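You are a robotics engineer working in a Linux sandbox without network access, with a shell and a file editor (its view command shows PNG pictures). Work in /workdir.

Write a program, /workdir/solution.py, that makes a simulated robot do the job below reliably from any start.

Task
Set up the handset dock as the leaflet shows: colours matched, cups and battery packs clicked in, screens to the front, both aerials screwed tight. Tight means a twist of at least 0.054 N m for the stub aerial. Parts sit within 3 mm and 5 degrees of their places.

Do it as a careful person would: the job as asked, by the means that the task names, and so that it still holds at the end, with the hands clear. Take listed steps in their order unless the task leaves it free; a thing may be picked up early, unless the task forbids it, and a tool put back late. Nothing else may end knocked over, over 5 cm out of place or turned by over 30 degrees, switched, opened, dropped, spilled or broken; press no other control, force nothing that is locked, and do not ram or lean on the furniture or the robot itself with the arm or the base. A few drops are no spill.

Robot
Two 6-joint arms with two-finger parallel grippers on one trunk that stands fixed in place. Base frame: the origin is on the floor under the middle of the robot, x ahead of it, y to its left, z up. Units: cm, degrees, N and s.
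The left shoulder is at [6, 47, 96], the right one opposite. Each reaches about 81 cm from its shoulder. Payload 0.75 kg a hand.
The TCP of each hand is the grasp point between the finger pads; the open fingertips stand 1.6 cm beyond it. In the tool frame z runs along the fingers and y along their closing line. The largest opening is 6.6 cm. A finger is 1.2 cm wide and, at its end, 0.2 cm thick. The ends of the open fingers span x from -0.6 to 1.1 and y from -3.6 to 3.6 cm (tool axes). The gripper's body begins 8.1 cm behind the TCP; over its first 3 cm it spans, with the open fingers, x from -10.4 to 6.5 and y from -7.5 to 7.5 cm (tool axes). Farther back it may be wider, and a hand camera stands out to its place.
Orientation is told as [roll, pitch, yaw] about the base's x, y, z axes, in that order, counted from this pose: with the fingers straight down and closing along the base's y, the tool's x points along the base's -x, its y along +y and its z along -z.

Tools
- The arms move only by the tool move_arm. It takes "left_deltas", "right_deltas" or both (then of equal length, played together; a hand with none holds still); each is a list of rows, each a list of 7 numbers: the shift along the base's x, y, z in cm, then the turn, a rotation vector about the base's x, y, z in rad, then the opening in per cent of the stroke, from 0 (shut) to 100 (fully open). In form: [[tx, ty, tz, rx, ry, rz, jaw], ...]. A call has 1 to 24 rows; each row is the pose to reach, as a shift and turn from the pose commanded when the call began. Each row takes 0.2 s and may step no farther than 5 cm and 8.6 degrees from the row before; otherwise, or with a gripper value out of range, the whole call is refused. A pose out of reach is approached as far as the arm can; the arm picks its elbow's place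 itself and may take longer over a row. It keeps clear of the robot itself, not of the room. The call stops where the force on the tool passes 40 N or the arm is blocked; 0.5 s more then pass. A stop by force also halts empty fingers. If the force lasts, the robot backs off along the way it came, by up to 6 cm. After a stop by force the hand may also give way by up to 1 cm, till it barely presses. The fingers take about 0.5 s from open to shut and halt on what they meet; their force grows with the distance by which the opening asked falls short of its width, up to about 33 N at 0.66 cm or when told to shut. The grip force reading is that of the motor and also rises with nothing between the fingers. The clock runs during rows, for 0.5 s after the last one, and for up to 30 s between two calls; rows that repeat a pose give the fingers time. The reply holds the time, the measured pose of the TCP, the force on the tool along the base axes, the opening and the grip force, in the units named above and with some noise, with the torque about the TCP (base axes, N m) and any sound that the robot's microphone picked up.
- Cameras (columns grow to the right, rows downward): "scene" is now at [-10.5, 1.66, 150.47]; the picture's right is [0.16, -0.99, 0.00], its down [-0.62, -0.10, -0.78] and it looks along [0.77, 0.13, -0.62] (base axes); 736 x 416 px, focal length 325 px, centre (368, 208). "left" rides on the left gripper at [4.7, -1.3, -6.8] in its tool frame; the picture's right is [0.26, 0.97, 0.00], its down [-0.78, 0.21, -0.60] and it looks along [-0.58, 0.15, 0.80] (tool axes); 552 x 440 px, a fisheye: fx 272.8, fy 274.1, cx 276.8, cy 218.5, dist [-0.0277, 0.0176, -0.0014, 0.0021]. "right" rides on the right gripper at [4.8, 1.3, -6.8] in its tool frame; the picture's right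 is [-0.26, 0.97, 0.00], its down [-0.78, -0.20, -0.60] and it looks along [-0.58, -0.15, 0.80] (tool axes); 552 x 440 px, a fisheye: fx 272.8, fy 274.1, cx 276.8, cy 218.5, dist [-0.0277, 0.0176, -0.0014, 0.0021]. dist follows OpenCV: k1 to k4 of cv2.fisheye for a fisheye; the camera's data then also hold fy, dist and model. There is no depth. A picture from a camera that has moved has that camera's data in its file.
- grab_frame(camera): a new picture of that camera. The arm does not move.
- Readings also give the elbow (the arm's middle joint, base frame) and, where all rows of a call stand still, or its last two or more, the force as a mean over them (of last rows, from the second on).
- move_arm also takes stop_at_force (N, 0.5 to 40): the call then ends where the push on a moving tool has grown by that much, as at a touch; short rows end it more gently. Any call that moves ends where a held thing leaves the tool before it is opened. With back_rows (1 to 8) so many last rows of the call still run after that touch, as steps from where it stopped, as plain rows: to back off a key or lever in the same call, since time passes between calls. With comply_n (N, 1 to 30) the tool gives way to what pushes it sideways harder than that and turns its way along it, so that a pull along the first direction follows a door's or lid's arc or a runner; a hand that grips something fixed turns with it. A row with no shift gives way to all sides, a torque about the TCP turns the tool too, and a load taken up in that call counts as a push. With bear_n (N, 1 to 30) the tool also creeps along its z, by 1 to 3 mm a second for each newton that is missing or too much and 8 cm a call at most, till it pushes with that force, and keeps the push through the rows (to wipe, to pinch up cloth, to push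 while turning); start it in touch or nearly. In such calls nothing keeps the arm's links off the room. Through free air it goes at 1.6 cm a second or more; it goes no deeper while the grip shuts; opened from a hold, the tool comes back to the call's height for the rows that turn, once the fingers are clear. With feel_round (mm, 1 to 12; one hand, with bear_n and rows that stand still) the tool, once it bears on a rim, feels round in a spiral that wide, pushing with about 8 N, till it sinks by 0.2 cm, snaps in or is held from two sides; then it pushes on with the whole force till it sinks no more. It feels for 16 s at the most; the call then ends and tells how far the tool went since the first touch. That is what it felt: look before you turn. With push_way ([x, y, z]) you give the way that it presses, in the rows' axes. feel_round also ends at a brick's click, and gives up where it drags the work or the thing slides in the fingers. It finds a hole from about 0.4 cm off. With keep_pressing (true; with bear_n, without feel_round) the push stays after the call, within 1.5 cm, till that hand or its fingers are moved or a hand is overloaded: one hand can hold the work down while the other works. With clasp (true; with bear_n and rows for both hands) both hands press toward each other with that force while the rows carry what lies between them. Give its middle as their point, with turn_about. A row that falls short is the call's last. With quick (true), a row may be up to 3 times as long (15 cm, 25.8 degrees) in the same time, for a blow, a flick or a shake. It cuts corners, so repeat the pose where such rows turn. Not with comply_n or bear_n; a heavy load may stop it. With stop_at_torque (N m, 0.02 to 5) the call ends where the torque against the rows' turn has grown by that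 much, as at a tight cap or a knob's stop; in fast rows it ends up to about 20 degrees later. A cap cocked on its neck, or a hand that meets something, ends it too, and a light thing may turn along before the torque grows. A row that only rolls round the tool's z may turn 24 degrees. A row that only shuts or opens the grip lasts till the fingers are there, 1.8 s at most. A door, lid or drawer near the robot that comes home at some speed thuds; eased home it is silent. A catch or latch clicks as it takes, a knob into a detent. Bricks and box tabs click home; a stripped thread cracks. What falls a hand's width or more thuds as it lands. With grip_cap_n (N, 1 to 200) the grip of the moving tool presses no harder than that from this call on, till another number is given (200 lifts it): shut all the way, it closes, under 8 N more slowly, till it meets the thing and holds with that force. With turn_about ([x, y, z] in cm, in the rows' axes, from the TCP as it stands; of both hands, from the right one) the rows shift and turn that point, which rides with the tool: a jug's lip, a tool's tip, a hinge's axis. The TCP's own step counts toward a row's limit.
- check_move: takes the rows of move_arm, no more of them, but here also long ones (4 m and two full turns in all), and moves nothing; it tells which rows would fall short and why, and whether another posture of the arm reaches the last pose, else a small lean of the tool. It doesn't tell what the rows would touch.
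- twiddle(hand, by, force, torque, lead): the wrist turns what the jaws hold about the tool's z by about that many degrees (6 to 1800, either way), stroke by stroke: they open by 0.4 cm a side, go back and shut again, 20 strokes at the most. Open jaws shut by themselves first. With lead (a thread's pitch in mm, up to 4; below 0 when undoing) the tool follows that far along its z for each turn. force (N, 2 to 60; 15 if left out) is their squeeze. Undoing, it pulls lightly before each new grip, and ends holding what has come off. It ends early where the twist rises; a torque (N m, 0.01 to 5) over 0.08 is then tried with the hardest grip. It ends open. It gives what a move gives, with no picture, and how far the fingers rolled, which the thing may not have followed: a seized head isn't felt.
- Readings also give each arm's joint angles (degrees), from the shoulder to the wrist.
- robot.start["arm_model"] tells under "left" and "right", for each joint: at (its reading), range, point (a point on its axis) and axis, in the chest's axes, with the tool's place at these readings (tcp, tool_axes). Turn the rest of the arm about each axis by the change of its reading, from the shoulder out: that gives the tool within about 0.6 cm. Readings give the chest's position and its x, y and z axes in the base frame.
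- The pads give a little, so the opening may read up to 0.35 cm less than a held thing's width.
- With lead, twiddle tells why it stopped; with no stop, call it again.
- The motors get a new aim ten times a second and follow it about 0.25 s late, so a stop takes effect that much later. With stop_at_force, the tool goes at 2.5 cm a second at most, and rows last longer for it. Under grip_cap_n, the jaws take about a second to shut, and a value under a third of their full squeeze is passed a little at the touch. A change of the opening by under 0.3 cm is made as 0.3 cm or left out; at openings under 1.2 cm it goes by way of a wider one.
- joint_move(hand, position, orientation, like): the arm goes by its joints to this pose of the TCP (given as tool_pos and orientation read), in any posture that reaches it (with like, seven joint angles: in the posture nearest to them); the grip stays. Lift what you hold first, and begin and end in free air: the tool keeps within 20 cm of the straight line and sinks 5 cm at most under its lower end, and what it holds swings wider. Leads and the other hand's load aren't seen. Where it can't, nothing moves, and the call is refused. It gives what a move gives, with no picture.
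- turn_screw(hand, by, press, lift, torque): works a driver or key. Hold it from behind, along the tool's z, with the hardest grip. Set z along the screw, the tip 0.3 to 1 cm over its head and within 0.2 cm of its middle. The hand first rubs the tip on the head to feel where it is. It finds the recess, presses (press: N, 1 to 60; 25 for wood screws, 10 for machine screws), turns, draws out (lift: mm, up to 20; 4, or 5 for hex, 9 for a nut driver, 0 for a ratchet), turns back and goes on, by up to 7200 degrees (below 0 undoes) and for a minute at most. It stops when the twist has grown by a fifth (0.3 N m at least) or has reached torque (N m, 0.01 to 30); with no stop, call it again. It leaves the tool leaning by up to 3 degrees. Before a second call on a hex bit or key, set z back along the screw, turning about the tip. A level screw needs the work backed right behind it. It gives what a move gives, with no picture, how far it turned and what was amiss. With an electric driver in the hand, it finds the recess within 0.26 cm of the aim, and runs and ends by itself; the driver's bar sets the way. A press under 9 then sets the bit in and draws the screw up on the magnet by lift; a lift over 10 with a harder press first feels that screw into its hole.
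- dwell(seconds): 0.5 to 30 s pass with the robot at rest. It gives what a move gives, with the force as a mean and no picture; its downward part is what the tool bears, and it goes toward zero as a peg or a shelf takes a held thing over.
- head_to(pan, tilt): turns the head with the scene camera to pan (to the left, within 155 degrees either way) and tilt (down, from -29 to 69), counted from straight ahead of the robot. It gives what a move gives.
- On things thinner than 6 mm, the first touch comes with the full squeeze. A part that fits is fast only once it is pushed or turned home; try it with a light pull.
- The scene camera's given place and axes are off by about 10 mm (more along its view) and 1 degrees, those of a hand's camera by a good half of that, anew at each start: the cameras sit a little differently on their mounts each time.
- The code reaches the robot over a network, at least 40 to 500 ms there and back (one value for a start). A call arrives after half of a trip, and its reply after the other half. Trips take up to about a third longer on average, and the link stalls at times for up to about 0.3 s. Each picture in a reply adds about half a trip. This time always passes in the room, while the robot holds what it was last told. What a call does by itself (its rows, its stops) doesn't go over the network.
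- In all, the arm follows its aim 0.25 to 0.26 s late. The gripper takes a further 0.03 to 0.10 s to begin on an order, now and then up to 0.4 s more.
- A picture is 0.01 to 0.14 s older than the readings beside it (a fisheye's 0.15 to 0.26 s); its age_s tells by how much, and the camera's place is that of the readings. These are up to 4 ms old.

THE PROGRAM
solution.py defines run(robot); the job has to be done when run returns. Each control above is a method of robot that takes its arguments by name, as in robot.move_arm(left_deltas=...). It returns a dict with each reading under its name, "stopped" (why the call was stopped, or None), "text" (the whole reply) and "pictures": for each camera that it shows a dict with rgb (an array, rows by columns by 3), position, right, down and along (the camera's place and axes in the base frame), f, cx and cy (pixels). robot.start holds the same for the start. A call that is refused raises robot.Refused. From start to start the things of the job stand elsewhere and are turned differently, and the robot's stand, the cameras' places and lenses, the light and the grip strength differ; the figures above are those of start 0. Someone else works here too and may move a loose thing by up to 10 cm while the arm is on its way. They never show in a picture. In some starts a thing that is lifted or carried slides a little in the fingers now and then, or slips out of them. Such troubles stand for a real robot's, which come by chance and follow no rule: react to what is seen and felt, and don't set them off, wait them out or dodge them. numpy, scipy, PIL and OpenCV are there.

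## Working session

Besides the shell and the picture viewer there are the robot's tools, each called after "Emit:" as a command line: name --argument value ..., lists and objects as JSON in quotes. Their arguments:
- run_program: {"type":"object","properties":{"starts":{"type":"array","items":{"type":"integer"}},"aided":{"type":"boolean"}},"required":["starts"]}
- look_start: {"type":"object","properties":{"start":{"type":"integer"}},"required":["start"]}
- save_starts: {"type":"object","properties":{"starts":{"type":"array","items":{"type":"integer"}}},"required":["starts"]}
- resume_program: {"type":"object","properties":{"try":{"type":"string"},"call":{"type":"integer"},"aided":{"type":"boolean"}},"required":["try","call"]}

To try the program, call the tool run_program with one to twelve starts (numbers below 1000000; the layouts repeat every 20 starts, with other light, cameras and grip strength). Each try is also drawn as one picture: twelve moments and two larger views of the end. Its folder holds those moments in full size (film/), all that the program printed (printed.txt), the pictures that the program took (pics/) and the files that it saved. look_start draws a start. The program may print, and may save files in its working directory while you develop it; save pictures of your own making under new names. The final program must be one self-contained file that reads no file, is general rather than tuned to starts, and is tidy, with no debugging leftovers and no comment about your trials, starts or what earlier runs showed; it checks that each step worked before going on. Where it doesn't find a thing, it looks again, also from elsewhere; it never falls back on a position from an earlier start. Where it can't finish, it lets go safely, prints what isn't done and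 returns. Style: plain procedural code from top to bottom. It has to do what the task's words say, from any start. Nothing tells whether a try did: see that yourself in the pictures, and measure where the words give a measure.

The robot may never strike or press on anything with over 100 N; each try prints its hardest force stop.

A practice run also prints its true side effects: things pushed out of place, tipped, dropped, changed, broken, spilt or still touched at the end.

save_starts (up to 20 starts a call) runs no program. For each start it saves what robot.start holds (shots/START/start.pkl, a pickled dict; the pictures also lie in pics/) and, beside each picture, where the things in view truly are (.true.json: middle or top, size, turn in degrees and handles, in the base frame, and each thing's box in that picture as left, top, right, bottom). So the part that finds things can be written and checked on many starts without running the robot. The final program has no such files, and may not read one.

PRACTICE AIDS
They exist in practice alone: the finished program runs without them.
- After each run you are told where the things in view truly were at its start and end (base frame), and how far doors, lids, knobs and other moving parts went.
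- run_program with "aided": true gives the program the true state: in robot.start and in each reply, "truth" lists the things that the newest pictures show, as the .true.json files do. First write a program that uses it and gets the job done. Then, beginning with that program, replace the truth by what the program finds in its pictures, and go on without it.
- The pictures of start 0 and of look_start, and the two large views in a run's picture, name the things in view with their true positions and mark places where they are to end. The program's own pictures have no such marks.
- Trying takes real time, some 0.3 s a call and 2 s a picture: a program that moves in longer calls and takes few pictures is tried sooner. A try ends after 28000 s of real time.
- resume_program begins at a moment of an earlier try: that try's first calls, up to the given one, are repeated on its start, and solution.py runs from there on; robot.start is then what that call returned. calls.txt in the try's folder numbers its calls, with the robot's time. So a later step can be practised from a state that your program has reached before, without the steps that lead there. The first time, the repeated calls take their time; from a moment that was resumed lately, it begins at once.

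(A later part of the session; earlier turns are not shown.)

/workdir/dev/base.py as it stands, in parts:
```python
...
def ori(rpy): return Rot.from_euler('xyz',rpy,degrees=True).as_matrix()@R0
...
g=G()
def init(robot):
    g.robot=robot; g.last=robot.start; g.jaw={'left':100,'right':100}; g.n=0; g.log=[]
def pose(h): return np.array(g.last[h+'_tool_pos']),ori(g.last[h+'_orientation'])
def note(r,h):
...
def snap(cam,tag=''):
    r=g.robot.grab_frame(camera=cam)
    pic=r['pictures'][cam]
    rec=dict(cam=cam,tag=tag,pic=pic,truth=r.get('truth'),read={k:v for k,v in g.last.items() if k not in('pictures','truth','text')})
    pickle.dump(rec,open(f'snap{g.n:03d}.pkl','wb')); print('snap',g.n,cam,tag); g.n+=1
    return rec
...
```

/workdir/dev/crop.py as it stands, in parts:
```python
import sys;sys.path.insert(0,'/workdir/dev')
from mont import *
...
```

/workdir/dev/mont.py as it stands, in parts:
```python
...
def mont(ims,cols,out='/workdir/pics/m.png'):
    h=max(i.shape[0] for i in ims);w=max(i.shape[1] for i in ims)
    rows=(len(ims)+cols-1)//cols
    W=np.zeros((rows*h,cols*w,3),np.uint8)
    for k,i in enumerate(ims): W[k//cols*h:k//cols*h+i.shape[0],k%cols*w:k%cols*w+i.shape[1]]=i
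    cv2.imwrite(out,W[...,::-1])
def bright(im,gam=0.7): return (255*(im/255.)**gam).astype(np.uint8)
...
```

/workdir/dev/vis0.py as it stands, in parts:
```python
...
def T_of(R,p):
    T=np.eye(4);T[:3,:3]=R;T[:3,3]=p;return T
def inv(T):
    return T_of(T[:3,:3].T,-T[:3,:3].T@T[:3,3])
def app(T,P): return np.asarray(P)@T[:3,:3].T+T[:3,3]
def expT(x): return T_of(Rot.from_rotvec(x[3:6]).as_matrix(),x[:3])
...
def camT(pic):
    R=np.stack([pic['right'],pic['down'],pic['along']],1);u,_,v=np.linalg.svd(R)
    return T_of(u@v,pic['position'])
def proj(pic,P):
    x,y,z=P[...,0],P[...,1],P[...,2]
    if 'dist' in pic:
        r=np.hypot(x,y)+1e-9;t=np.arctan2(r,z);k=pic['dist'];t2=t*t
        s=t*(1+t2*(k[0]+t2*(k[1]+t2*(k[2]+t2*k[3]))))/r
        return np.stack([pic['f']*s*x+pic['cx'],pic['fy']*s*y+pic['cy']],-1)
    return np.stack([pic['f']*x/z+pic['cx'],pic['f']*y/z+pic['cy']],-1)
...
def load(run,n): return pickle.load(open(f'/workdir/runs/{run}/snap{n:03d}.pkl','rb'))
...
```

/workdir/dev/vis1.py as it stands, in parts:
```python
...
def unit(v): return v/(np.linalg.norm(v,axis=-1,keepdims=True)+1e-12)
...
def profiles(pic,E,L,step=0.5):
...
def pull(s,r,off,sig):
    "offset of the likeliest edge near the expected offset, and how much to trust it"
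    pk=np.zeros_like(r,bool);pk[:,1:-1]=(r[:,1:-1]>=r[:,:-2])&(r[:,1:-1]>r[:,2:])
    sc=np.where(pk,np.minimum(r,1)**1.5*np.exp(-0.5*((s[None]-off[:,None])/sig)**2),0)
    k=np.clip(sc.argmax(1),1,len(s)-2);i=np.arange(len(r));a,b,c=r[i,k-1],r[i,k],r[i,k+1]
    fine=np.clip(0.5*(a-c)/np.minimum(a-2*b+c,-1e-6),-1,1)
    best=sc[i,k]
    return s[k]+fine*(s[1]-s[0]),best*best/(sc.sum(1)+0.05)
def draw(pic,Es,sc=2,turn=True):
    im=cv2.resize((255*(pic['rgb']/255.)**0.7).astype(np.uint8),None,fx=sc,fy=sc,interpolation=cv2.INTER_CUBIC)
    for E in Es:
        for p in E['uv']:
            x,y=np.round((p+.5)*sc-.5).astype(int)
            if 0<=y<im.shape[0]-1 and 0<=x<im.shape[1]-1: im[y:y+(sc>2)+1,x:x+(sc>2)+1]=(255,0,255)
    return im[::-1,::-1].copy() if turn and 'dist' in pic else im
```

View /workdir/pics/m1.png

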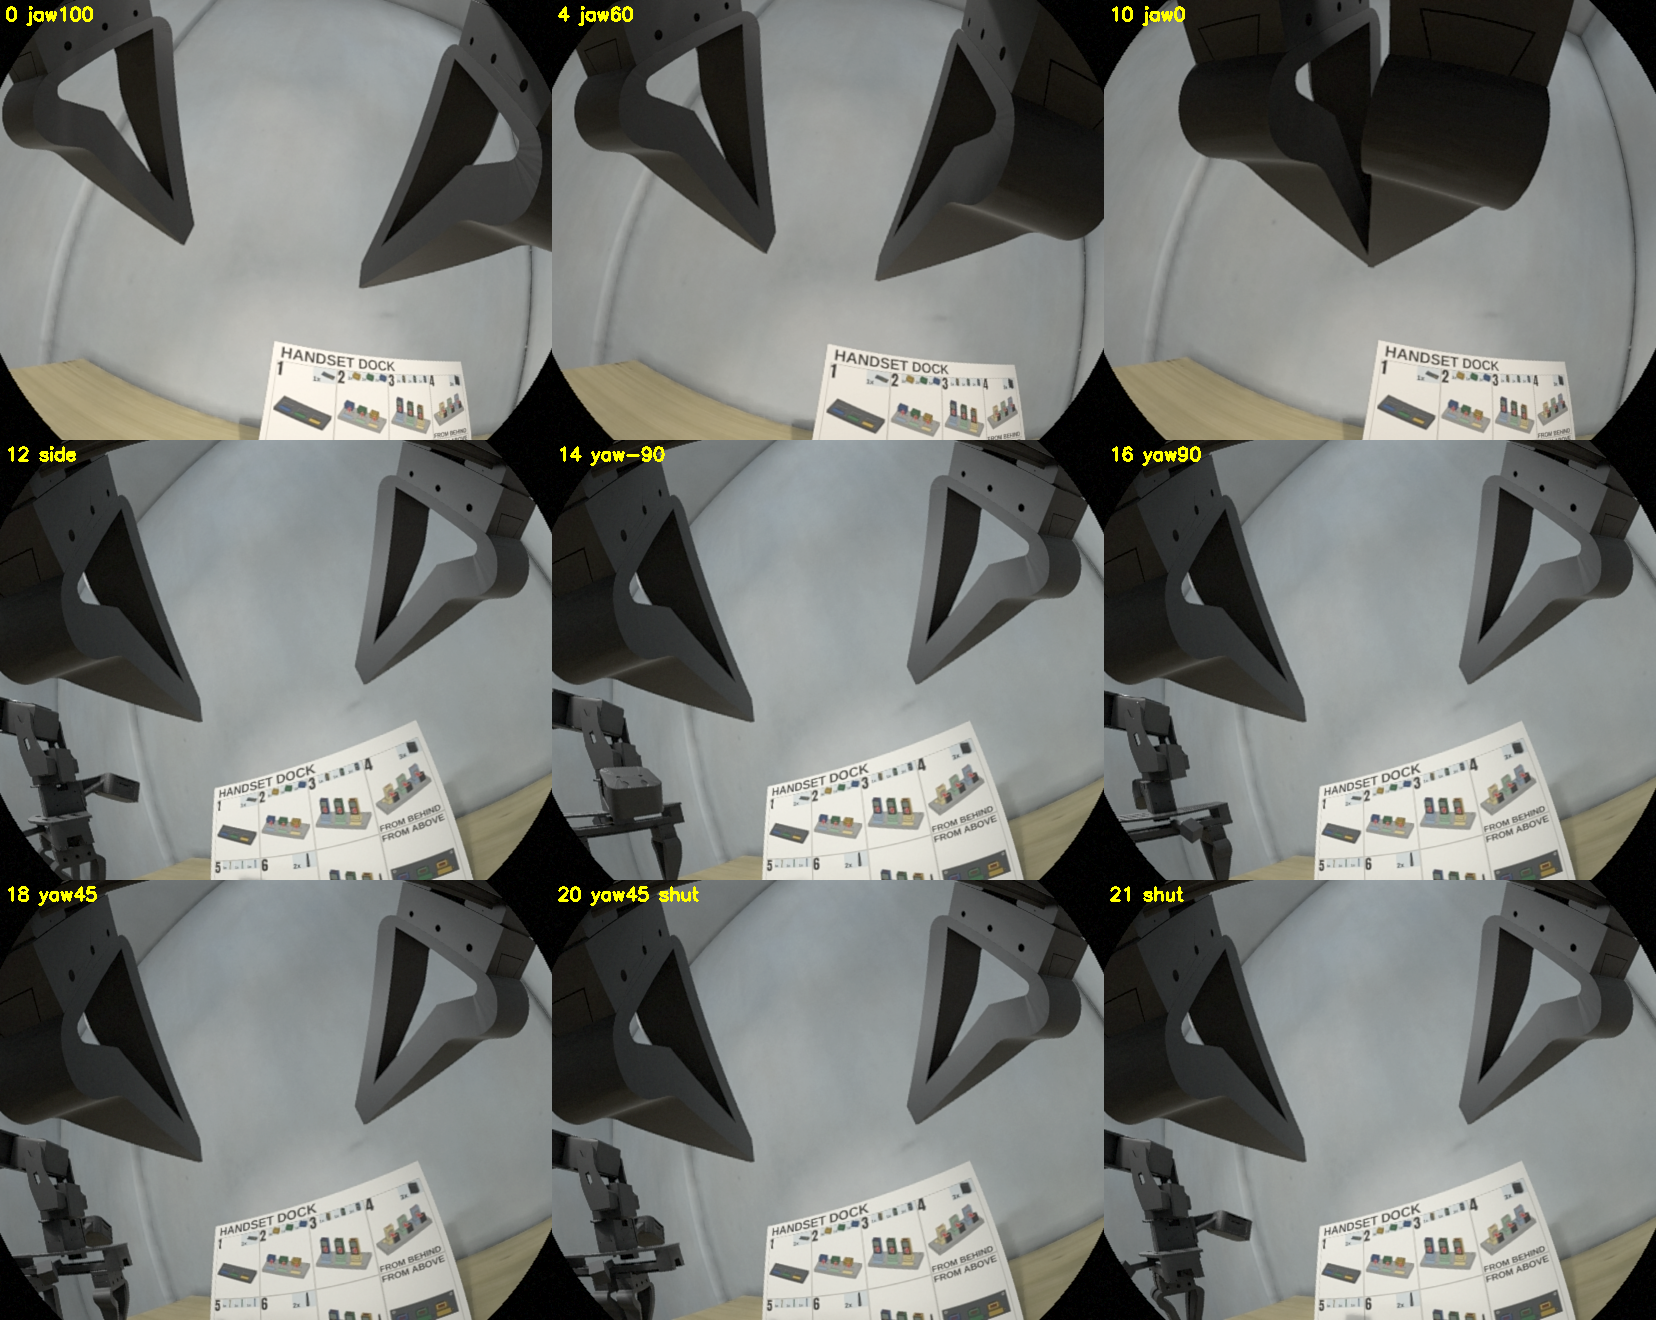

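View /workdir/pics/m.png

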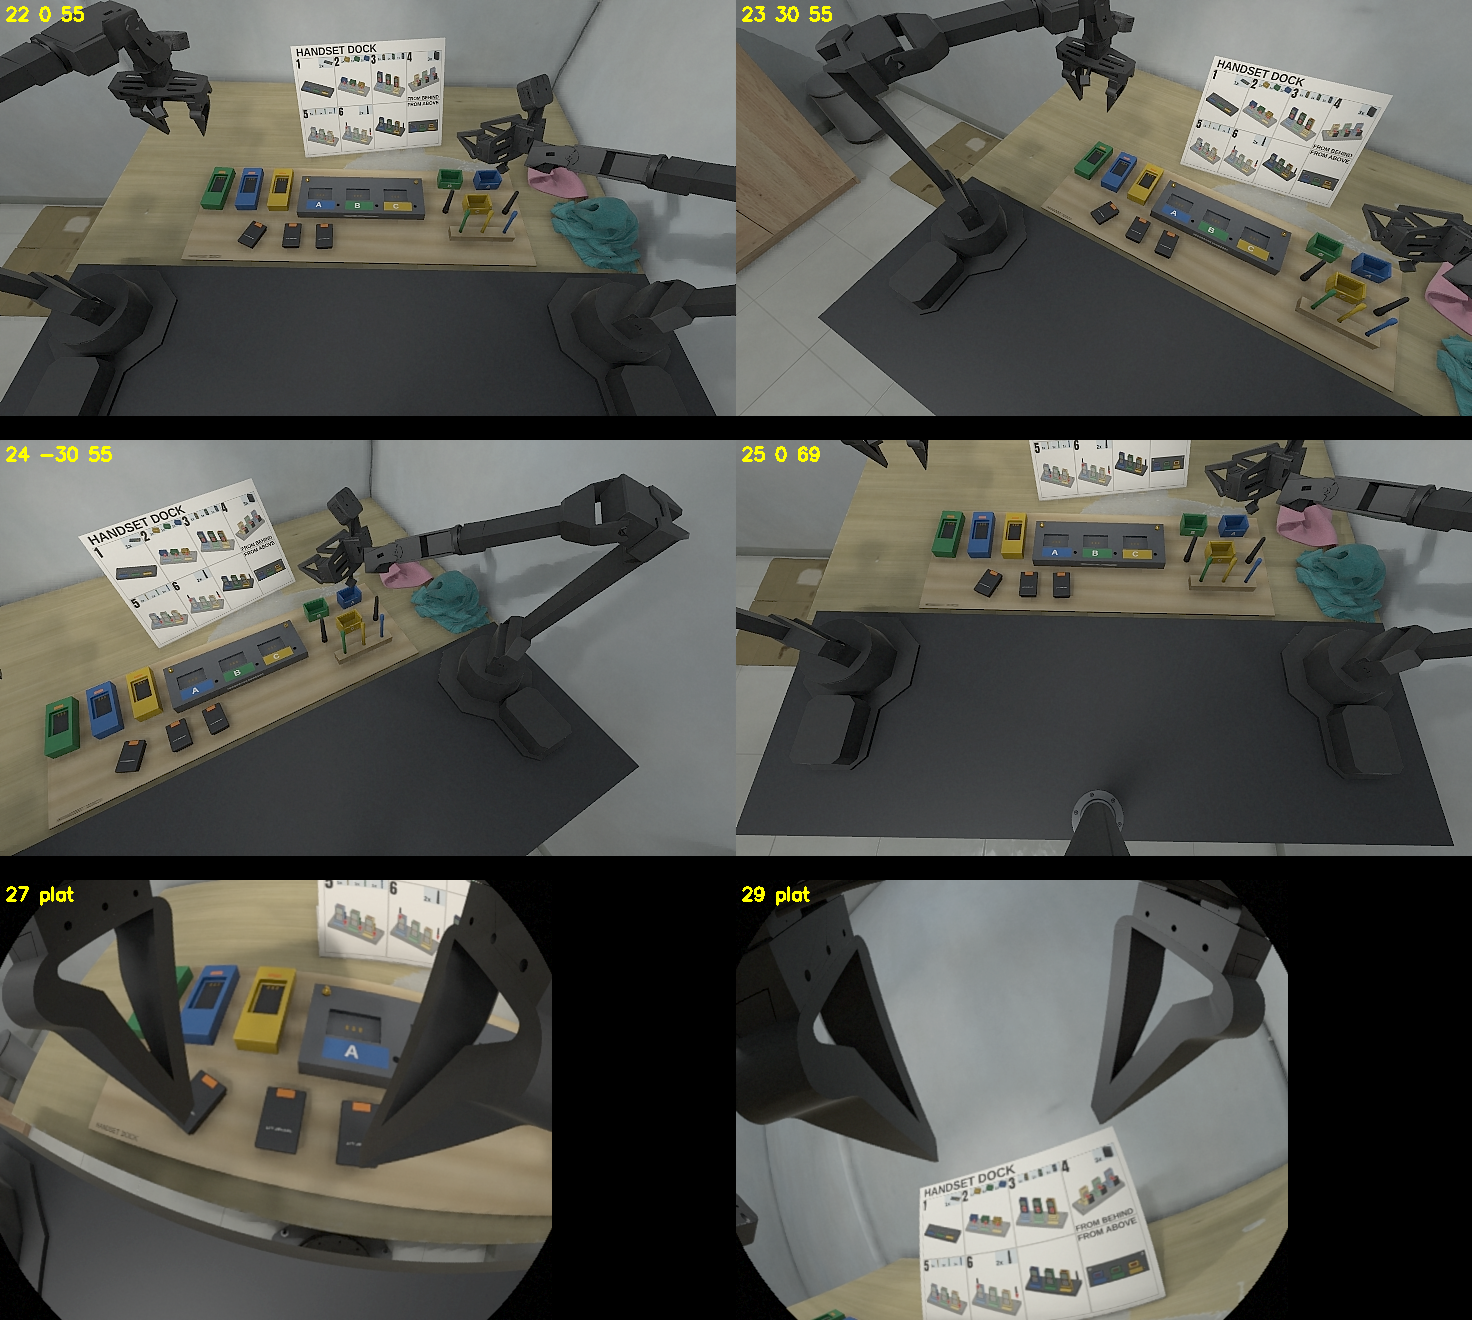

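```bash
cd /workdir; grep -n "hand\b" runs/005_start4/printed.txt | cut -c1-500; python3 - <<'E'
import sys;sys.path.insert(0,'dev')
from vis0 import *
for n in (11,12,22,29): r=load('005_start4',n);print(n,r['read']['right_joint angles'],r['read']['left_joint angles'],r['read']['left_finger_gap'])
for n in range(12): r=load('005_start4',n);print(r['tag'],r['read'][r['cam']+'_finger_gap'],end='; ')
for s in (0,3,9):
    a=pickle.load(open(f'shots/{s}/start.pkl','rb'))['arm_model']['left'];P=np.array(a['point']+[a['tcp']]);print(np.linalg.norm(np.diff(P,axis=0),axis=1).round(2))
E
```

```text
11 [58.5, -15.0, 0.0, 128.1, -81.3, 53.7, 103.9] [58.9, -15.3, 0.0, 127.7, -80.3, 53.2, 102.7] 0.0
12 [42.3, -15.7, 0.0, 138.2, -171.4, 17.0, 173.7] [49.5, 28.3, 0.0, 76.6, -0.7, 76.1, 50.3] 6.55
22 [41.8, -18.5, 0.0, 137.3, -139.2, 6.0, 146.0] [22.2, -7.9, 0.0, 99.5, 1.2, 87.5, 21.9] 6.59
29 [41.8, -18.6, 0.0, 136.9, -128.4, 4.8, 135.4] [58.6, 20.1, 0.0, 86.1, 1.1, 94.4, -0.8] 6.59
jaw100 6.6; jaw100 6.6; jaw80 5.3; jaw80 5.3; jaw60 4.0; jaw60 4.0; jaw40 2.6; jaw40 2.6; jaw20 1.3; jaw20 1.3; jaw0 0.0; jaw0 0.0; [ 4.8   0.   30.59 20.   10.   10.48  9.49]
[ 4.81  0.   30.59 20.   10.   10.47  9.5 ]
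[ 4.81  0.   30.58 20.    9.99 10.47  9.5 ]
```

```bash
cd /workdir; grep -n -A1 "go right" runs/005_start4/printed.txt | cut -c1-400; python3 - <<'E'
import sys;sys.path.insert(0,'dev')
from vis0 import *
for n in (12,22,29): r=load('005_start4',n);print(n,{k:v for k,v in r['read'].items() if 'hand' in k or 'reach' in k or len(str(v))>60})
E
cat > dev/kin.py <<'E'
from vis0 import *
SHOULDER={'left':np.array([6.,47,96]),'right':np.array([6.,-47,96])}
def arm_from(am,chest=np.array([0,0,96.])):
    k=[0,1,3,4,5,6]
    return dict(at=np.radians(am['at'])[k],pt=np.array(am['point'])[k]+chest,ax=np.array(am['axis'])[k],T=T_of(np.array(am['tool_axes']).T,np.array(am['tcp'])+chest))
def zero(a):
    T=np.eye(4);out=[]
    for i in range(6):
        ax=T[:3,:3]@a['ax'][i];p=app(T,a['pt'][i]);out.append((ax.round(3),p.round(2)))
        R=Rot.from_rotvec(-a['at'][i]*a['ax'][i]/np.linalg.norm(a['ax'][i])).as_matrix();T=T@T_of(R,a['pt'][i]-R@a['pt'][i])
    return out,(T@a['T']).round(3)
if __name__=='__main__':
  for s in (0,9):
    for h in('left','right'):
        o,T=zero(arm_from(pickle.load(open(f'/workdir/shots/{s}/start.pkl','rb'))['arm_model'][h]));print(h,*o,T[:3],sep='\n')
E
cd dev; python3 kin.py | head -22
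```

```text
1:go right [ 38 -25 108] [  0. -70.   0.]
2-  t 3.0 right [38.13, -25.13, 107.93] [-1.8, -69.9, 2.2] F [4.6, 5.8, 0.9] gap 6.6 0.0 stop None []
--
33:go right [ 38. -12. 100.] [  0.  -79.7  90. ]
34-  t 37.6 right [37.74, -19.28, 105.02] [4.7, -74.4, 34.8] F [-0.9, 2.7, 2.6] gap 6.59 0.0 stop None []
--
56:go right [ 35 -35 105] [0. 0. 0.]
57-  t 57.0 right [37.14, -20.95, 103.64] [9.8, -65.5, 26.8] F [-1.8, 1.9, -4.1] gap 6.59 0.0 stop None []
--
71:go right [ 28 -25  97] [ 0. 20.  0.]
72-  t 73.9 right [37.09, -20.99, 103.65] [10.7, -64.3, 25.8] F [-1.5, 1.9, -3.2] gap 6.59 0.0 stop None []
12 {'right hand out of reach, approached as far as the arm can': 'row 7 (row 7: joint 6 at its end (1 is at the shoulder); short by 1.1 cm and 7.0 degrees)'}
22 {}
29 {'right hand out of reach, approached as far as the arm can': "row 1 (row 1: the arm can't take that pose from this posture; short by 0.6 cm and 5.0 degrees)"}
left
(array([ 0.,  0., -1.]), array([ 6. , 47. , 91.2]))
(array([-0.,  1.,  0.]), array([ 6., 47., 96.]))
(array([-0.,  1., -0.]), array([ 11.95,  47.  , 126.  ]))
(array([ 0., -0., -1.]), array([ 11.95,  47.  , 146.  ]))
(array([-0.,  1., -0.]), array([ 11.95,  47.  , 156.  ]))
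(array([-0., -0., -1.]), array([ 11.95,  47.  , 166.48]))
[[ 1.00000e+00  1.00000e-03 -1.00000e-03  1.19380e+01]
 [-1.00000e-03  1.00000e+00  0.00000e+00  4.69980e+01]
 [ 1.00000e-03  0.00000e+00  1.00000e+00  1.75974e+02]]
right
(array([0., 0., 1.]), array([  6.  , -47.  ,  91.19]))
(array([-0.,  1.,  0.]), array([  6., -47.,  96.]))
(array([-0.,  1., -0.]), array([ 11.95, -47.  , 126.  ]))
(array([0., 0., 1.]), array([ 11.96, -47.  , 146.01]))
(array([0., 1., 0.]), array([ 11.96, -47.  , 156.01]))
(array([0., 0., 1.]), array([ 11.97, -47.  , 166.48]))
[[ 1.00000e+00 -1.00000e-03 -1.00000e-03  1.19570e+01]
 [ 1.00000e-03  1.00000e+00  0.00000e+00 -4.69940e+01]
 [ 1.00000e-03 -0.00000e+00  1.00000e+00  1.75981e+02]]
left
(array([ 0.,  0., -1.]), array([ 6.  , 47.  , 91.19]))
```

```bash
cd /workdir; cat > /tmp/f.py <<'E'
import sys;sys.path.insert(0,'/workdir/dev')
from vis1 import *; from mont import mont,bright
R0=np.diag([-1.,1,-1])
def toolT(rd,h): return T_of(Rot.from_euler('xyz',rd[h+'_orientation'],degrees=True).as_matrix()@R0,rd[h+'_tool_pos'])
for h in('left','right'):
    Ms=[]
    for s in range(20):
        st=pickle.load(open(f'/workdir/shots/{s}/start.pkl','rb'));Ms.append(inv(toolT(st,h))@camT(st['pictures'][h]))
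    print(h,np.mean([M[:3,3] for M in Ms],0).round(3),Rot.from_matrix([M[:3,:3] for M in Ms]).mean().as_rotvec().round(4),np.std([M[:3,3] for M in Ms],0).round(3))
ims=[]
for n in (0,1,4,5):
    r=load('005_start4',n);h=r['cam'];pic=r['pic'];M=inv(toolT(r['read'],h))@camT(pic);gap=r['read'][h+'_finger_gap']
    for s in(1,-1):
        X,Z=np.meshgrid(np.arange(-4,5,.025),np.arange(-9,3,.025));P=np.stack([X,np.full_like(X,s*gap/2),Z],-1)
        uv=proj(pic,app(inv(M),P)).astype(np.float32);im=bright(cv2.remap(pic['rgb'],uv[...,0],uv[...,1],cv2.INTER_CUBIC),0.5).copy()
        for k in range(0,480,40): im[k,::4]=(255,0,0)
        for k in range(0,360,40): im[::4,k]=(255,0,0)
        cv2.circle(im,(160,360),3,(0,255,0));cv2.putText(im,f'{h} {s} {gap}',(5,20),0,.6,(255,255,0),2);ims.append(im)
mont(ims,4)
E
python3 /tmp/f.py
```

```text
left [ 4.664 -1.248 -6.832] [-0.5441 -0.4184  1.2642] [0.038 0.02  0.024]
right [ 4.666  1.298 -6.798] [-0.4484 -0.5823  1.7593] [0.031 0.022 0.035]
```

View /workdir/pics/m.png

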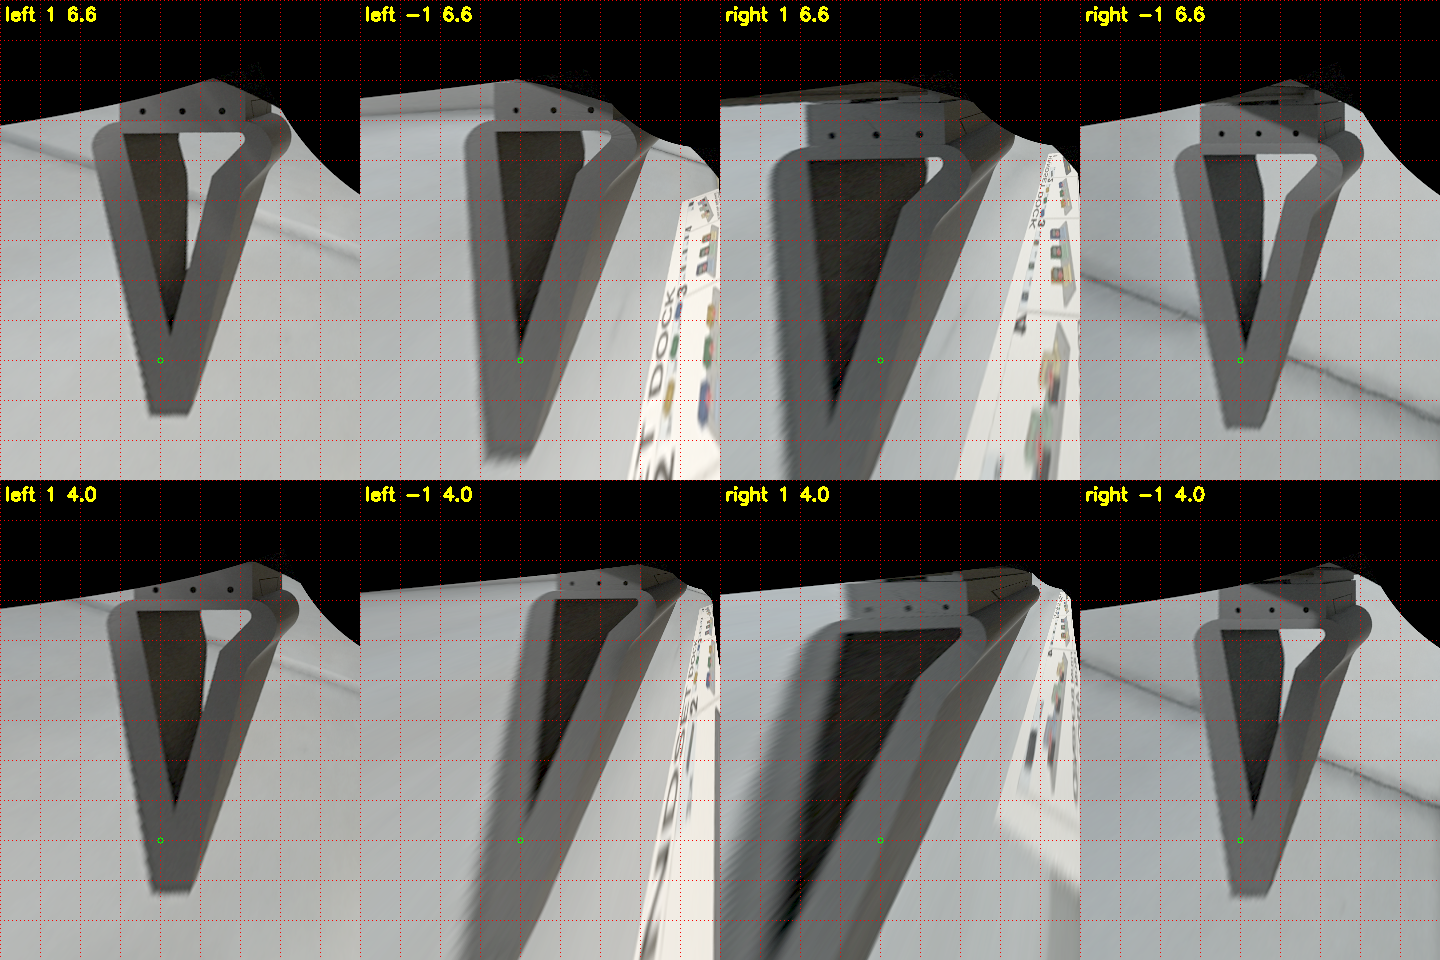

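```bash
cd /workdir; cat > /tmp/f2.py <<'E'
import sys;sys.path.insert(0,'/workdir/dev')
from vis1 import *; from mont import mont,bright
M0={'left':T_of(Rot.from_rotvec([-0.5441,-0.4184,1.2642]).as_matrix(),[4.664,-1.248,-6.832]),'right':T_of(Rot.from_rotvec([-0.4484,-0.5823,1.7593]).as_matrix(),[4.666,1.298,-6.798])}
P=dict(xc=.25,w0=.55,w1=1.9,zt=1.6,a=0.,b=0.,t0=.2,w2=1.7,t2=1.3,za=-.4,wi=1.15,wj=1.05,zi=-5.45,yh=0.1,zh=-5.95,hs=1.0,xh=.25)
def wire(p,gap):
    xc=p['xc'];yp=lambda z:p['a']+p['b']*(1.6-z)
    V=lambda x,z,t=0:np.array([xc+x,yp(z)+t,z])
    segs=[(V(-p['w0'],p['zt']),V(-p['w1'],-5),24,1,1),(V(-p['w0'],p['zt']),V(p['w0'],p['zt']),8,-1,1),(V(p['w0'],p['zt'],p['t0']),V(p['w2'],-3,p['t2']),24,-1,1),
      (V(0,p['za']),V(-p['wi'],-5.3),16,0,0),(V(0,p['za']),V(p['wj'],-4.3),16,0,0),(V(-.9,p['zi']),V(1,p['zi']),8,0,0)]
    Pt,D,pol,sil=[],[],[],[]
    for s in(1,-1):
        for a,b,n,po,si in segs:
            t=(np.arange(n)+1)/(n+1);q=a+(b-a)*t[:,None]+[0,gap/2,0];Pt.append(q*[1,s,1]);D.append(np.tile(unit(b-a)*[1,s,1],(n,1)));pol+=[po*s]*n;sil+=[si]*n
        for k in(-1,0,1):
            a=np.arange(8)*np.pi/4;Pt.append(np.c_[p['xh']+k*p['hs']+.09*np.cos(a),np.full(8,s*(gap/2+p['yh'])),p['zh']+.09*np.sin(a)]);D.append(np.c_[-np.sin(a),0*a,np.cos(a)]);pol+=[-s]*8;sil+=[-1]*8
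    return np.vstack(Pt),np.vstack(D),np.array(pol),np.array(sil)
def meas(pic,M,p,gap,L,only):
    Pt,D,pol,sil=wire(p,gap);Mi=inv(M);uv=proj(pic,app(Mi,Pt));t=unit(proj(pic,app(Mi,Pt+.01*D))-uv);n=np.c_[-t[:,1],t[:,0]]
    E=dict(uv=uv,n=n,dc=np.outer(SG*pol,[1,1,1])*np.where(sil==1,1.,.4)[:,None],ds=0.*pol)
    s,R,w=profiles(pic,E,L);w=np.where(sil==1,1,.5)*(uv[:,1]<434)*(uv[:,0]>4)*(uv[:,0]<547)*(sil>=only)
    return E,s,R,w
SG=1
sets=[]
for h in M0:
    sets.append((h,[(load('005_start4',n)['pic'],load('005_start4',n)['read'][h+'_finger_gap']) for n in range(6) if load('005_start4',n)['cam']==h]))
    sets.append((h,[(load('004_start2',n)['pic'],6.59) for n in ((0,2,11) if h=='left' else (24,27,22))]))
    for s in range(20): sets.append((h,[(pickle.load(open(f'/workdir/shots/{s}/start.pkl','rb'))['pictures'][h],6.6)]))
pic=sets[0][1][0][0]
for SG in(1,-1):
    E,s,R,w=meas(pic,M0['left'],P,6.6,30,1);print(SG,[(np.minimum(R,1).max(1)*w)[a:b].mean().round(2) for a,b in((0,24),(24,32),(32,56),(120,144),(144,152),(152,176))])
SG=int(sys.argv[1])
X=np.zeros((len(sets),6));keys=list(P);K=len(keys);p=dict(P)
pri=np.diag(1/np.array([.5,.5,.5,.012,.012,.012])**2)
for L,sig,only,shape in [(60,40,1,0)]*2+[(40,20,1,0)]*2+[(20,10,1,0)]*2+[(12,5,1,1)]*3+[(12,6,0,1)]*4+[(12,6,-1,1)]*4+[(8,3,-1,1)]*4+[(5,1.5,-1,1)]*4:
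    N=K+6*len(sets);H=np.zeros((N,N));b=np.zeros(N);qq=[];per=[]
    for i,(h,pics) in enumerate(sets):
        sl=slice(K+6*i,K+6*i+6);H[sl,sl]+=pri;b[sl]-=pri@X[i]
        for pic,gap in pics:
            M=M0[h]@expT(X[i]);E,s,R,w=meas(pic,M,p,gap,L,only)
            f=lambda p,x:((proj(pic,app(inv(M0[h]@expT(x)),wire(p,gap)[0]))-E['uv'])*E['n']).sum(1)
            J=np.zeros((len(w),N))
            if shape:
                for k,kk in enumerate(keys): J[:,k]=f({**p,kk:p[kk]+1e-4},X[i])/1e-4
            for k in range(6): J[:,K+6*i+k]=f(p,X[i]+np.eye(6)[k]*1e-5)/1e-5
            t,c=pull(s,R,0*w,sig);W=w*c;qq.append([W.sum(),w.sum(),(W*t*t).sum()]);W=W/(sig*.7)**2
            H+=J.T@(J*W[:,None]);b+=J.T@(W*t)
    x=np.linalg.solve(H+np.diag(np.r_[np.full(K,30.),np.zeros(N-K)]),b)
    for k,v in zip(keys,x):p[k]+=v
    X+=x[K:].reshape(-1,6);q=np.sum(qq,0)
print(q[0]/q[1],np.sqrt(q[2]/q[0]),{k:round(float(v),3) for k,v in p.items()});qq=np.array(qq);print((qq[:,0]/qq[:,1]).round(2))
print('mean',X.mean(0).round(3),'std',X.std(0).round(3),'max',np.abs(X).max(0).round(3));print(X[[0,4+2,1,2+2,22,22+6,23,22+4]].round(3))
ims=[]
for i,k in((0,0),(0,2),(1,2),(22,1),(23,0),(30,0)):
    h,pics=sets[i];pic,gap=pics[k];E=meas(pic,M0[h]@expT(X[i]),p,gap,3,0)[0];im=draw(pic,[E],3)[:1000];ims.append(cv2.resize(im,None,fx=.5,fy=.5,interpolation=cv2.INTER_AREA))
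mont(ims,2)
E
time python3 /tmp/f2.py 1
```

```text
1 [np.float64(1.0), np.float64(0.88), np.float64(1.0), np.float64(1.0), np.float64(0.86), np.float64(0.99)]
-1 [np.float64(0.18), np.float64(0.07), np.float64(0.04), np.float64(0.32), np.float64(0.17), np.float64(0.03)]
0.6786435005930188 0.3467458194656889 {'xc': -0.041, 'w0': 0.431, 'w1': 2.697, 'zt': 1.785, 'a': 0.031, 'b': 0.094, 't0': 0.586, 'w2': 1.601, 't2': 1.777, 'za': -0.045, 'wi': 1.826, 'wj': 0.894, 'zi': -5.43, 'yh': 0.144, 'zh': -6.007, 'hs': 1.019, 'xh': 0.282}
[0.81 0.8  0.78 0.82 0.82 0.8  0.74 0.56 0.55 0.66 0.61 0.6  0.51 0.79
 0.65 0.71 0.5  0.77 0.56 0.55 0.76 0.6  0.64 0.63 0.61 0.52 0.8  0.77
 0.73 0.77 0.68 0.66 0.75 0.65 0.7  0.71 0.76 0.66 0.69 0.68 0.68 0.68
 0.57 0.68 0.65 0.64 0.54 0.68 0.68 0.7  0.71 0.71]
mean [-0.009 -0.01  -0.005 -0.011  0.001 -0.001] std [0.35  0.281 0.586 0.005 0.008 0.006] max [0.828 0.608 1.134 0.022 0.019 0.014]
[[-0.059 -0.164 -0.024 -0.007 -0.006 -0.001]
 [-0.082 -0.18  -0.022 -0.011 -0.002 -0.002]
 [-0.512  0.237 -0.546 -0.01  -0.008 -0.003]
 [-0.542  0.245 -0.549 -0.009 -0.005 -0.004]
 [ 0.228 -0.186 -0.881 -0.01   0.007 -0.014]
 [ 0.249 -0.206 -0.872 -0.014  0.005 -0.013]
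 [-0.315  0.115 -0.396 -0.022 -0.004  0.002]
 [-0.32   0.123 -0.403 -0.021 -0.004  0.002]]
real	0m13.852s
user	0m26.939s
sys	0m0.244s
```

View /workdir/pics/m.png

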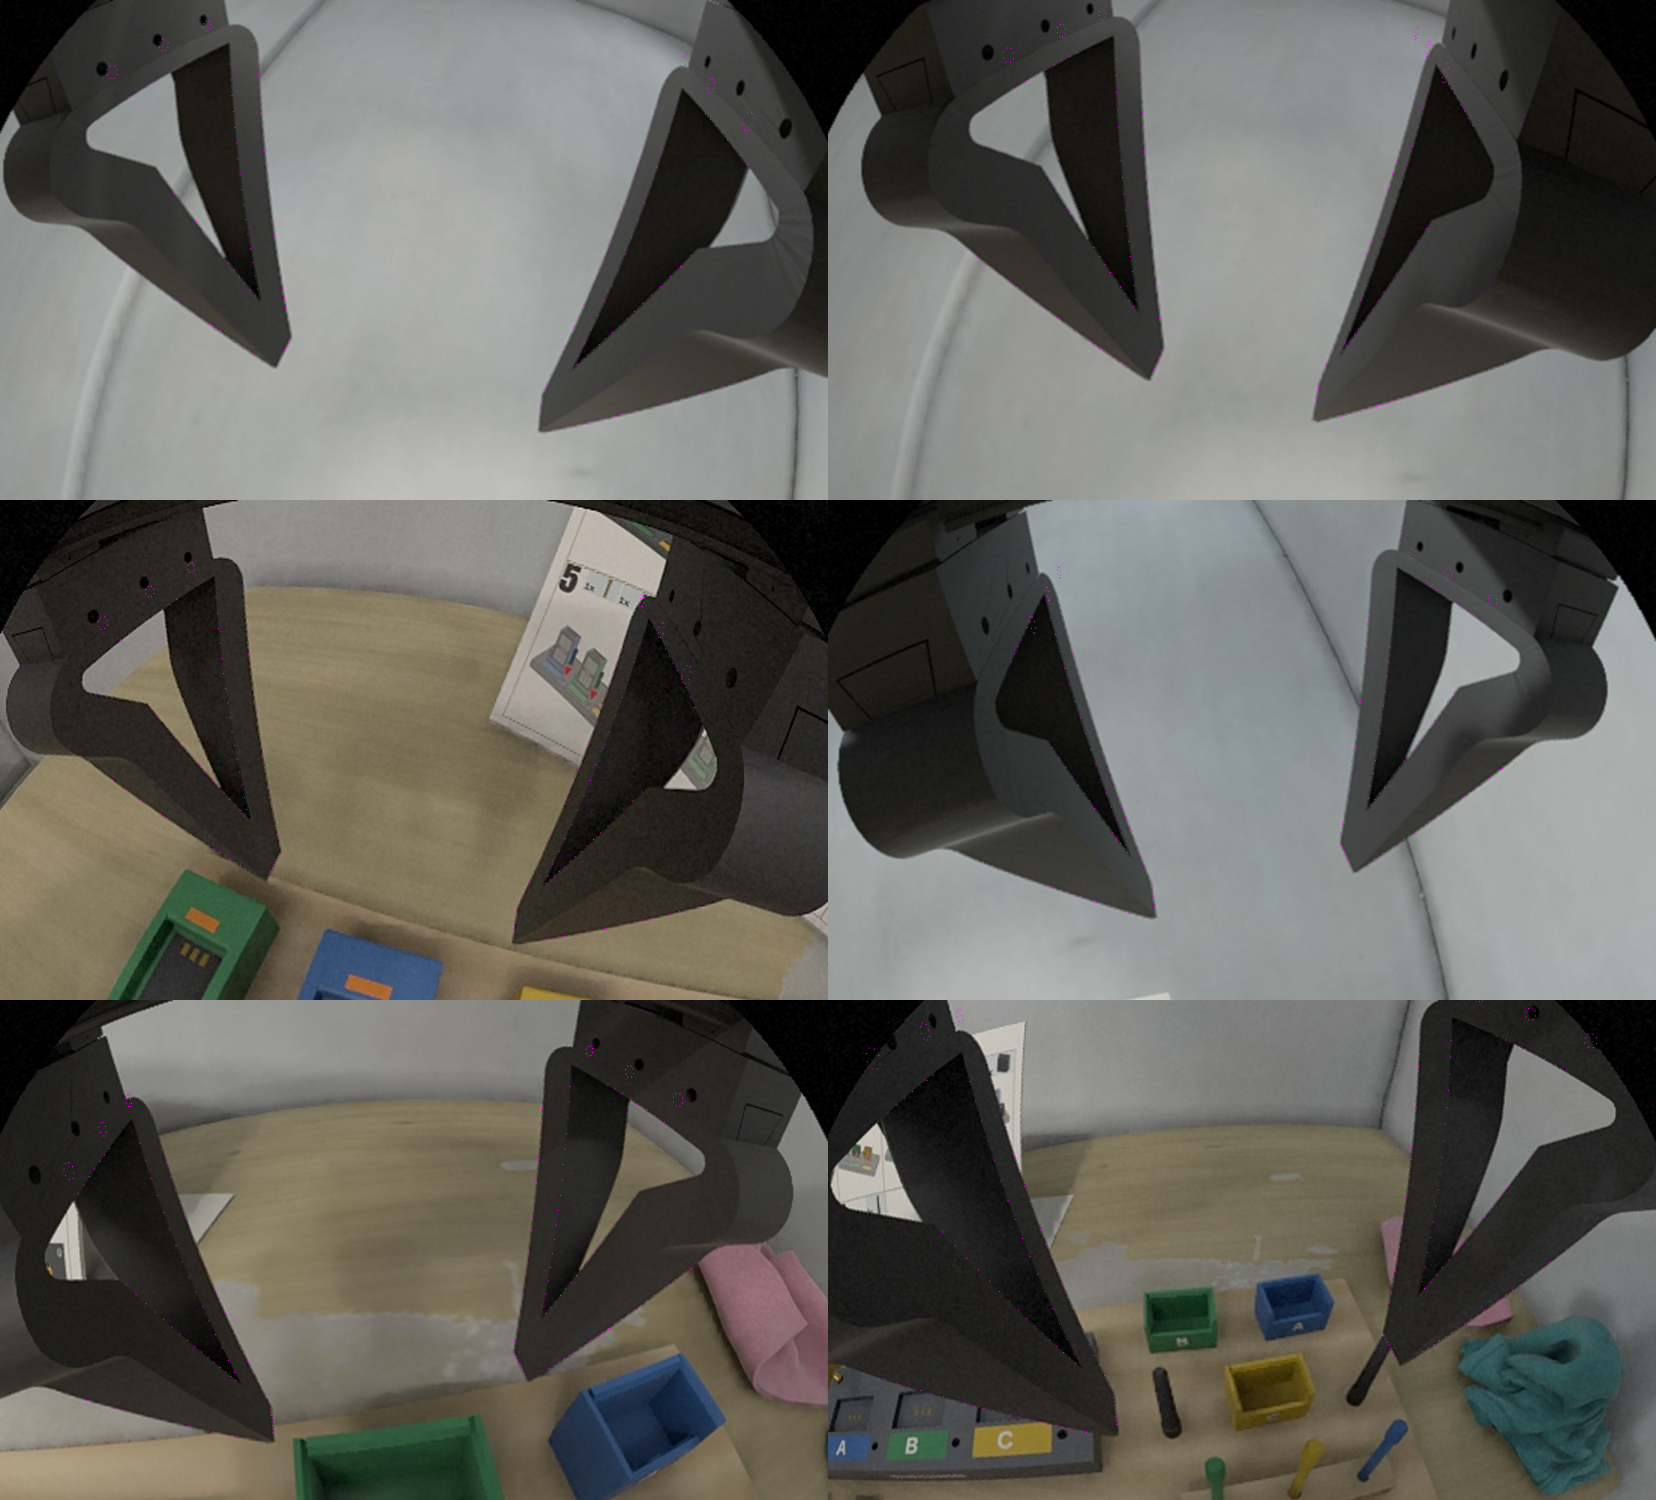

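```bash
cd /workdir
cat > dev/arm0.py <<'E'
SH={'left':np.array([6.,47,96]),'right':np.array([6.,-47,96])}
SGN={'left':np.array([-1,1,1,-1,1,-1.]),'right':np.ones(6)}
LO=np.radians([-175,-104,2,-175,-105,-175]);HI=np.radians([175,70,178,175,126,175])
def T_of(R,p):
    T=np.eye(4);T[:3,:3]=R;T[:3,3]=p;return T
def rz(a): return np.array([[np.cos(a),-np.sin(a),0],[np.sin(a),np.cos(a),0],[0,0,1]])
def ry(a): return np.array([[np.cos(a),0,np.sin(a)],[0,1,0],[-np.sin(a),0,np.cos(a)]])
def fk(h,q):
    R=rz(q[0])@ry(q[1]);p=SH[h]+R@[5.955,0,30];R=R@ry(q[2]);p=p+R@[0,0,30]
    R=R@rz(q[3])@ry(q[4])@rz(q[5]);return T_of(R,p+R@[0,0,19.98])
def ik(h,T):
    w=T[:3,3]-19.98*T[:3,2]-SH[h];a=np.hypot(5.955,30);d=np.linalg.norm(w);c=(d*d-a*a-900)/(60*a)
    if abs(c)>1: return None
    b=np.arccos(c);k=np.arctan2(5.955,30);q1=np.arctan2(w[1],w[0])
    q2=np.arctan2(np.hypot(w[0],w[1]),w[2])-np.arctan2(30*np.sin(b),a+30*c)-k;q3=b+k
    R=(rz(q1)@ry(q2+q3)).T@T[:3,:3]
    return np.array([q1,q2,q3,np.arctan2(R[1,2],R[0,2]),np.arccos(np.clip(R[2,2],-1,1)),np.arctan2(R[2,1],-R[2,0])])
def qread(r,h): return np.radians(np.array(r[h+'_joint angles'])[[0,1,3,4,5,6]])*SGN[h]
E
cat > dev/e3.py <<'E'
def run(robot):
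    init(robot);rng=np.random.default_rng(1);log=[]
    cmd={h:T_of(R0,robot.start[h+'_tool_pos']) for h in SH}
    def jmove(h,q,tag,hold=1):
        q0=ik(h,cmd[h]);T0=cmd[h]
        for n in range(1,200):
            Ts=[T0]+[fk(h,q0+(q-q0)*k/n) for k in range(1,n+1)]
            if all(np.linalg.norm(a[:3,3]-b[:3,3])<3 and Rot.from_matrix(a[:3,:3]@b[:3,:3].T).magnitude()<.13 for a,b in zip(Ts,Ts[1:])):break
        Ts=Ts[1:]+[Ts[-1]]*hold
        for i in range(0,len(Ts),24):
            T0=cmd[h];rows=[[*map(float,T[:3,3]-T0[:3,3]),*map(float,Rot.from_matrix(T[:3,:3]@T0[:3,:3].T).as_rotvec()),100] for T in Ts[i:i+24]]
            r=robot.move_arm(**{h+'_deltas':rows});cmd[h]=Ts[i:i+24][-1];g.last=r
            odd=[(k,v) for k,v in r.items() if ' hand ' in k]
            if odd or r['stopped']: print('ODD',odd,r['stopped'])
        log.append(dict(h=h,q=q,tag=tag,r={k:v for k,v in r.items() if k not in('pictures','truth')}))
    home={'left':T_of(R0,[30,40,105]),'right':T_of(R0,[30,-40,105])}
    for h in SH: jmove(h,ik(h,home[h]),'home')
    for h,s in(('left',1),('right',-1)):
        for p,o in(([40,20*s,96],[0,0,0]),([56,2*s,96],[0,-50,0])):
            q=ik(h,T_of(ori(o),p));jmove(h,q,'go',2)
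            d=np.zeros(6)
            for i in range(22):
                d=0.6*d+rng.normal(0,1,6)*np.radians([.4,.4,.5,1.2,1.2,1.2])*rng.choice([.3,1]);jmove(h,q+d,'small',int(rng.choice([0,2])))
            r=robot.dwell(seconds=5);log.append(dict(h=h,q=q+d,tag='dwell',r={k:v for k,v in r.items() if k not in('pictures','truth')}))
        k=0
        while k<22:
            tgt=np.array([46.5+rng.uniform(-8,2),6+rng.uniform(-12,16),78]);az=rng.uniform(-1.4,1.4);el=rng.uniform(0,.9)
            Rt=rz(az)@ry(-el)@rz(rng.uniform(-1,1)+(np.pi if k%3==0 else 0))@R0
            p=tgt-Rt@np.array([-.2,0,1])*rng.uniform(14,20)
            q=ik(h,T_of(Rt,p))
            if q is None or p[2]<92 or p[0]<24 or (q<LO+.1).any() or (q>HI-.1).any() or q[4]<.3 or q[2]<.4 or q[4]>2.0: continue
            jmove(h,q,'go',2);snap(h,'cal');k+=1
            if k%4==0:
                e=rng.choice([-1,1],6)*np.radians(3);jmove(h,q+e,'back');jmove(h,q,'go',2);snap(h,'again')
        jmove(h,ik(h,home[h]),'home')
    pickle.dump(log,open('log.pkl','wb'))
E
cat dev/base.py dev/arm0.py dev/e3.py > solution.py
```

```text
(no output)
```

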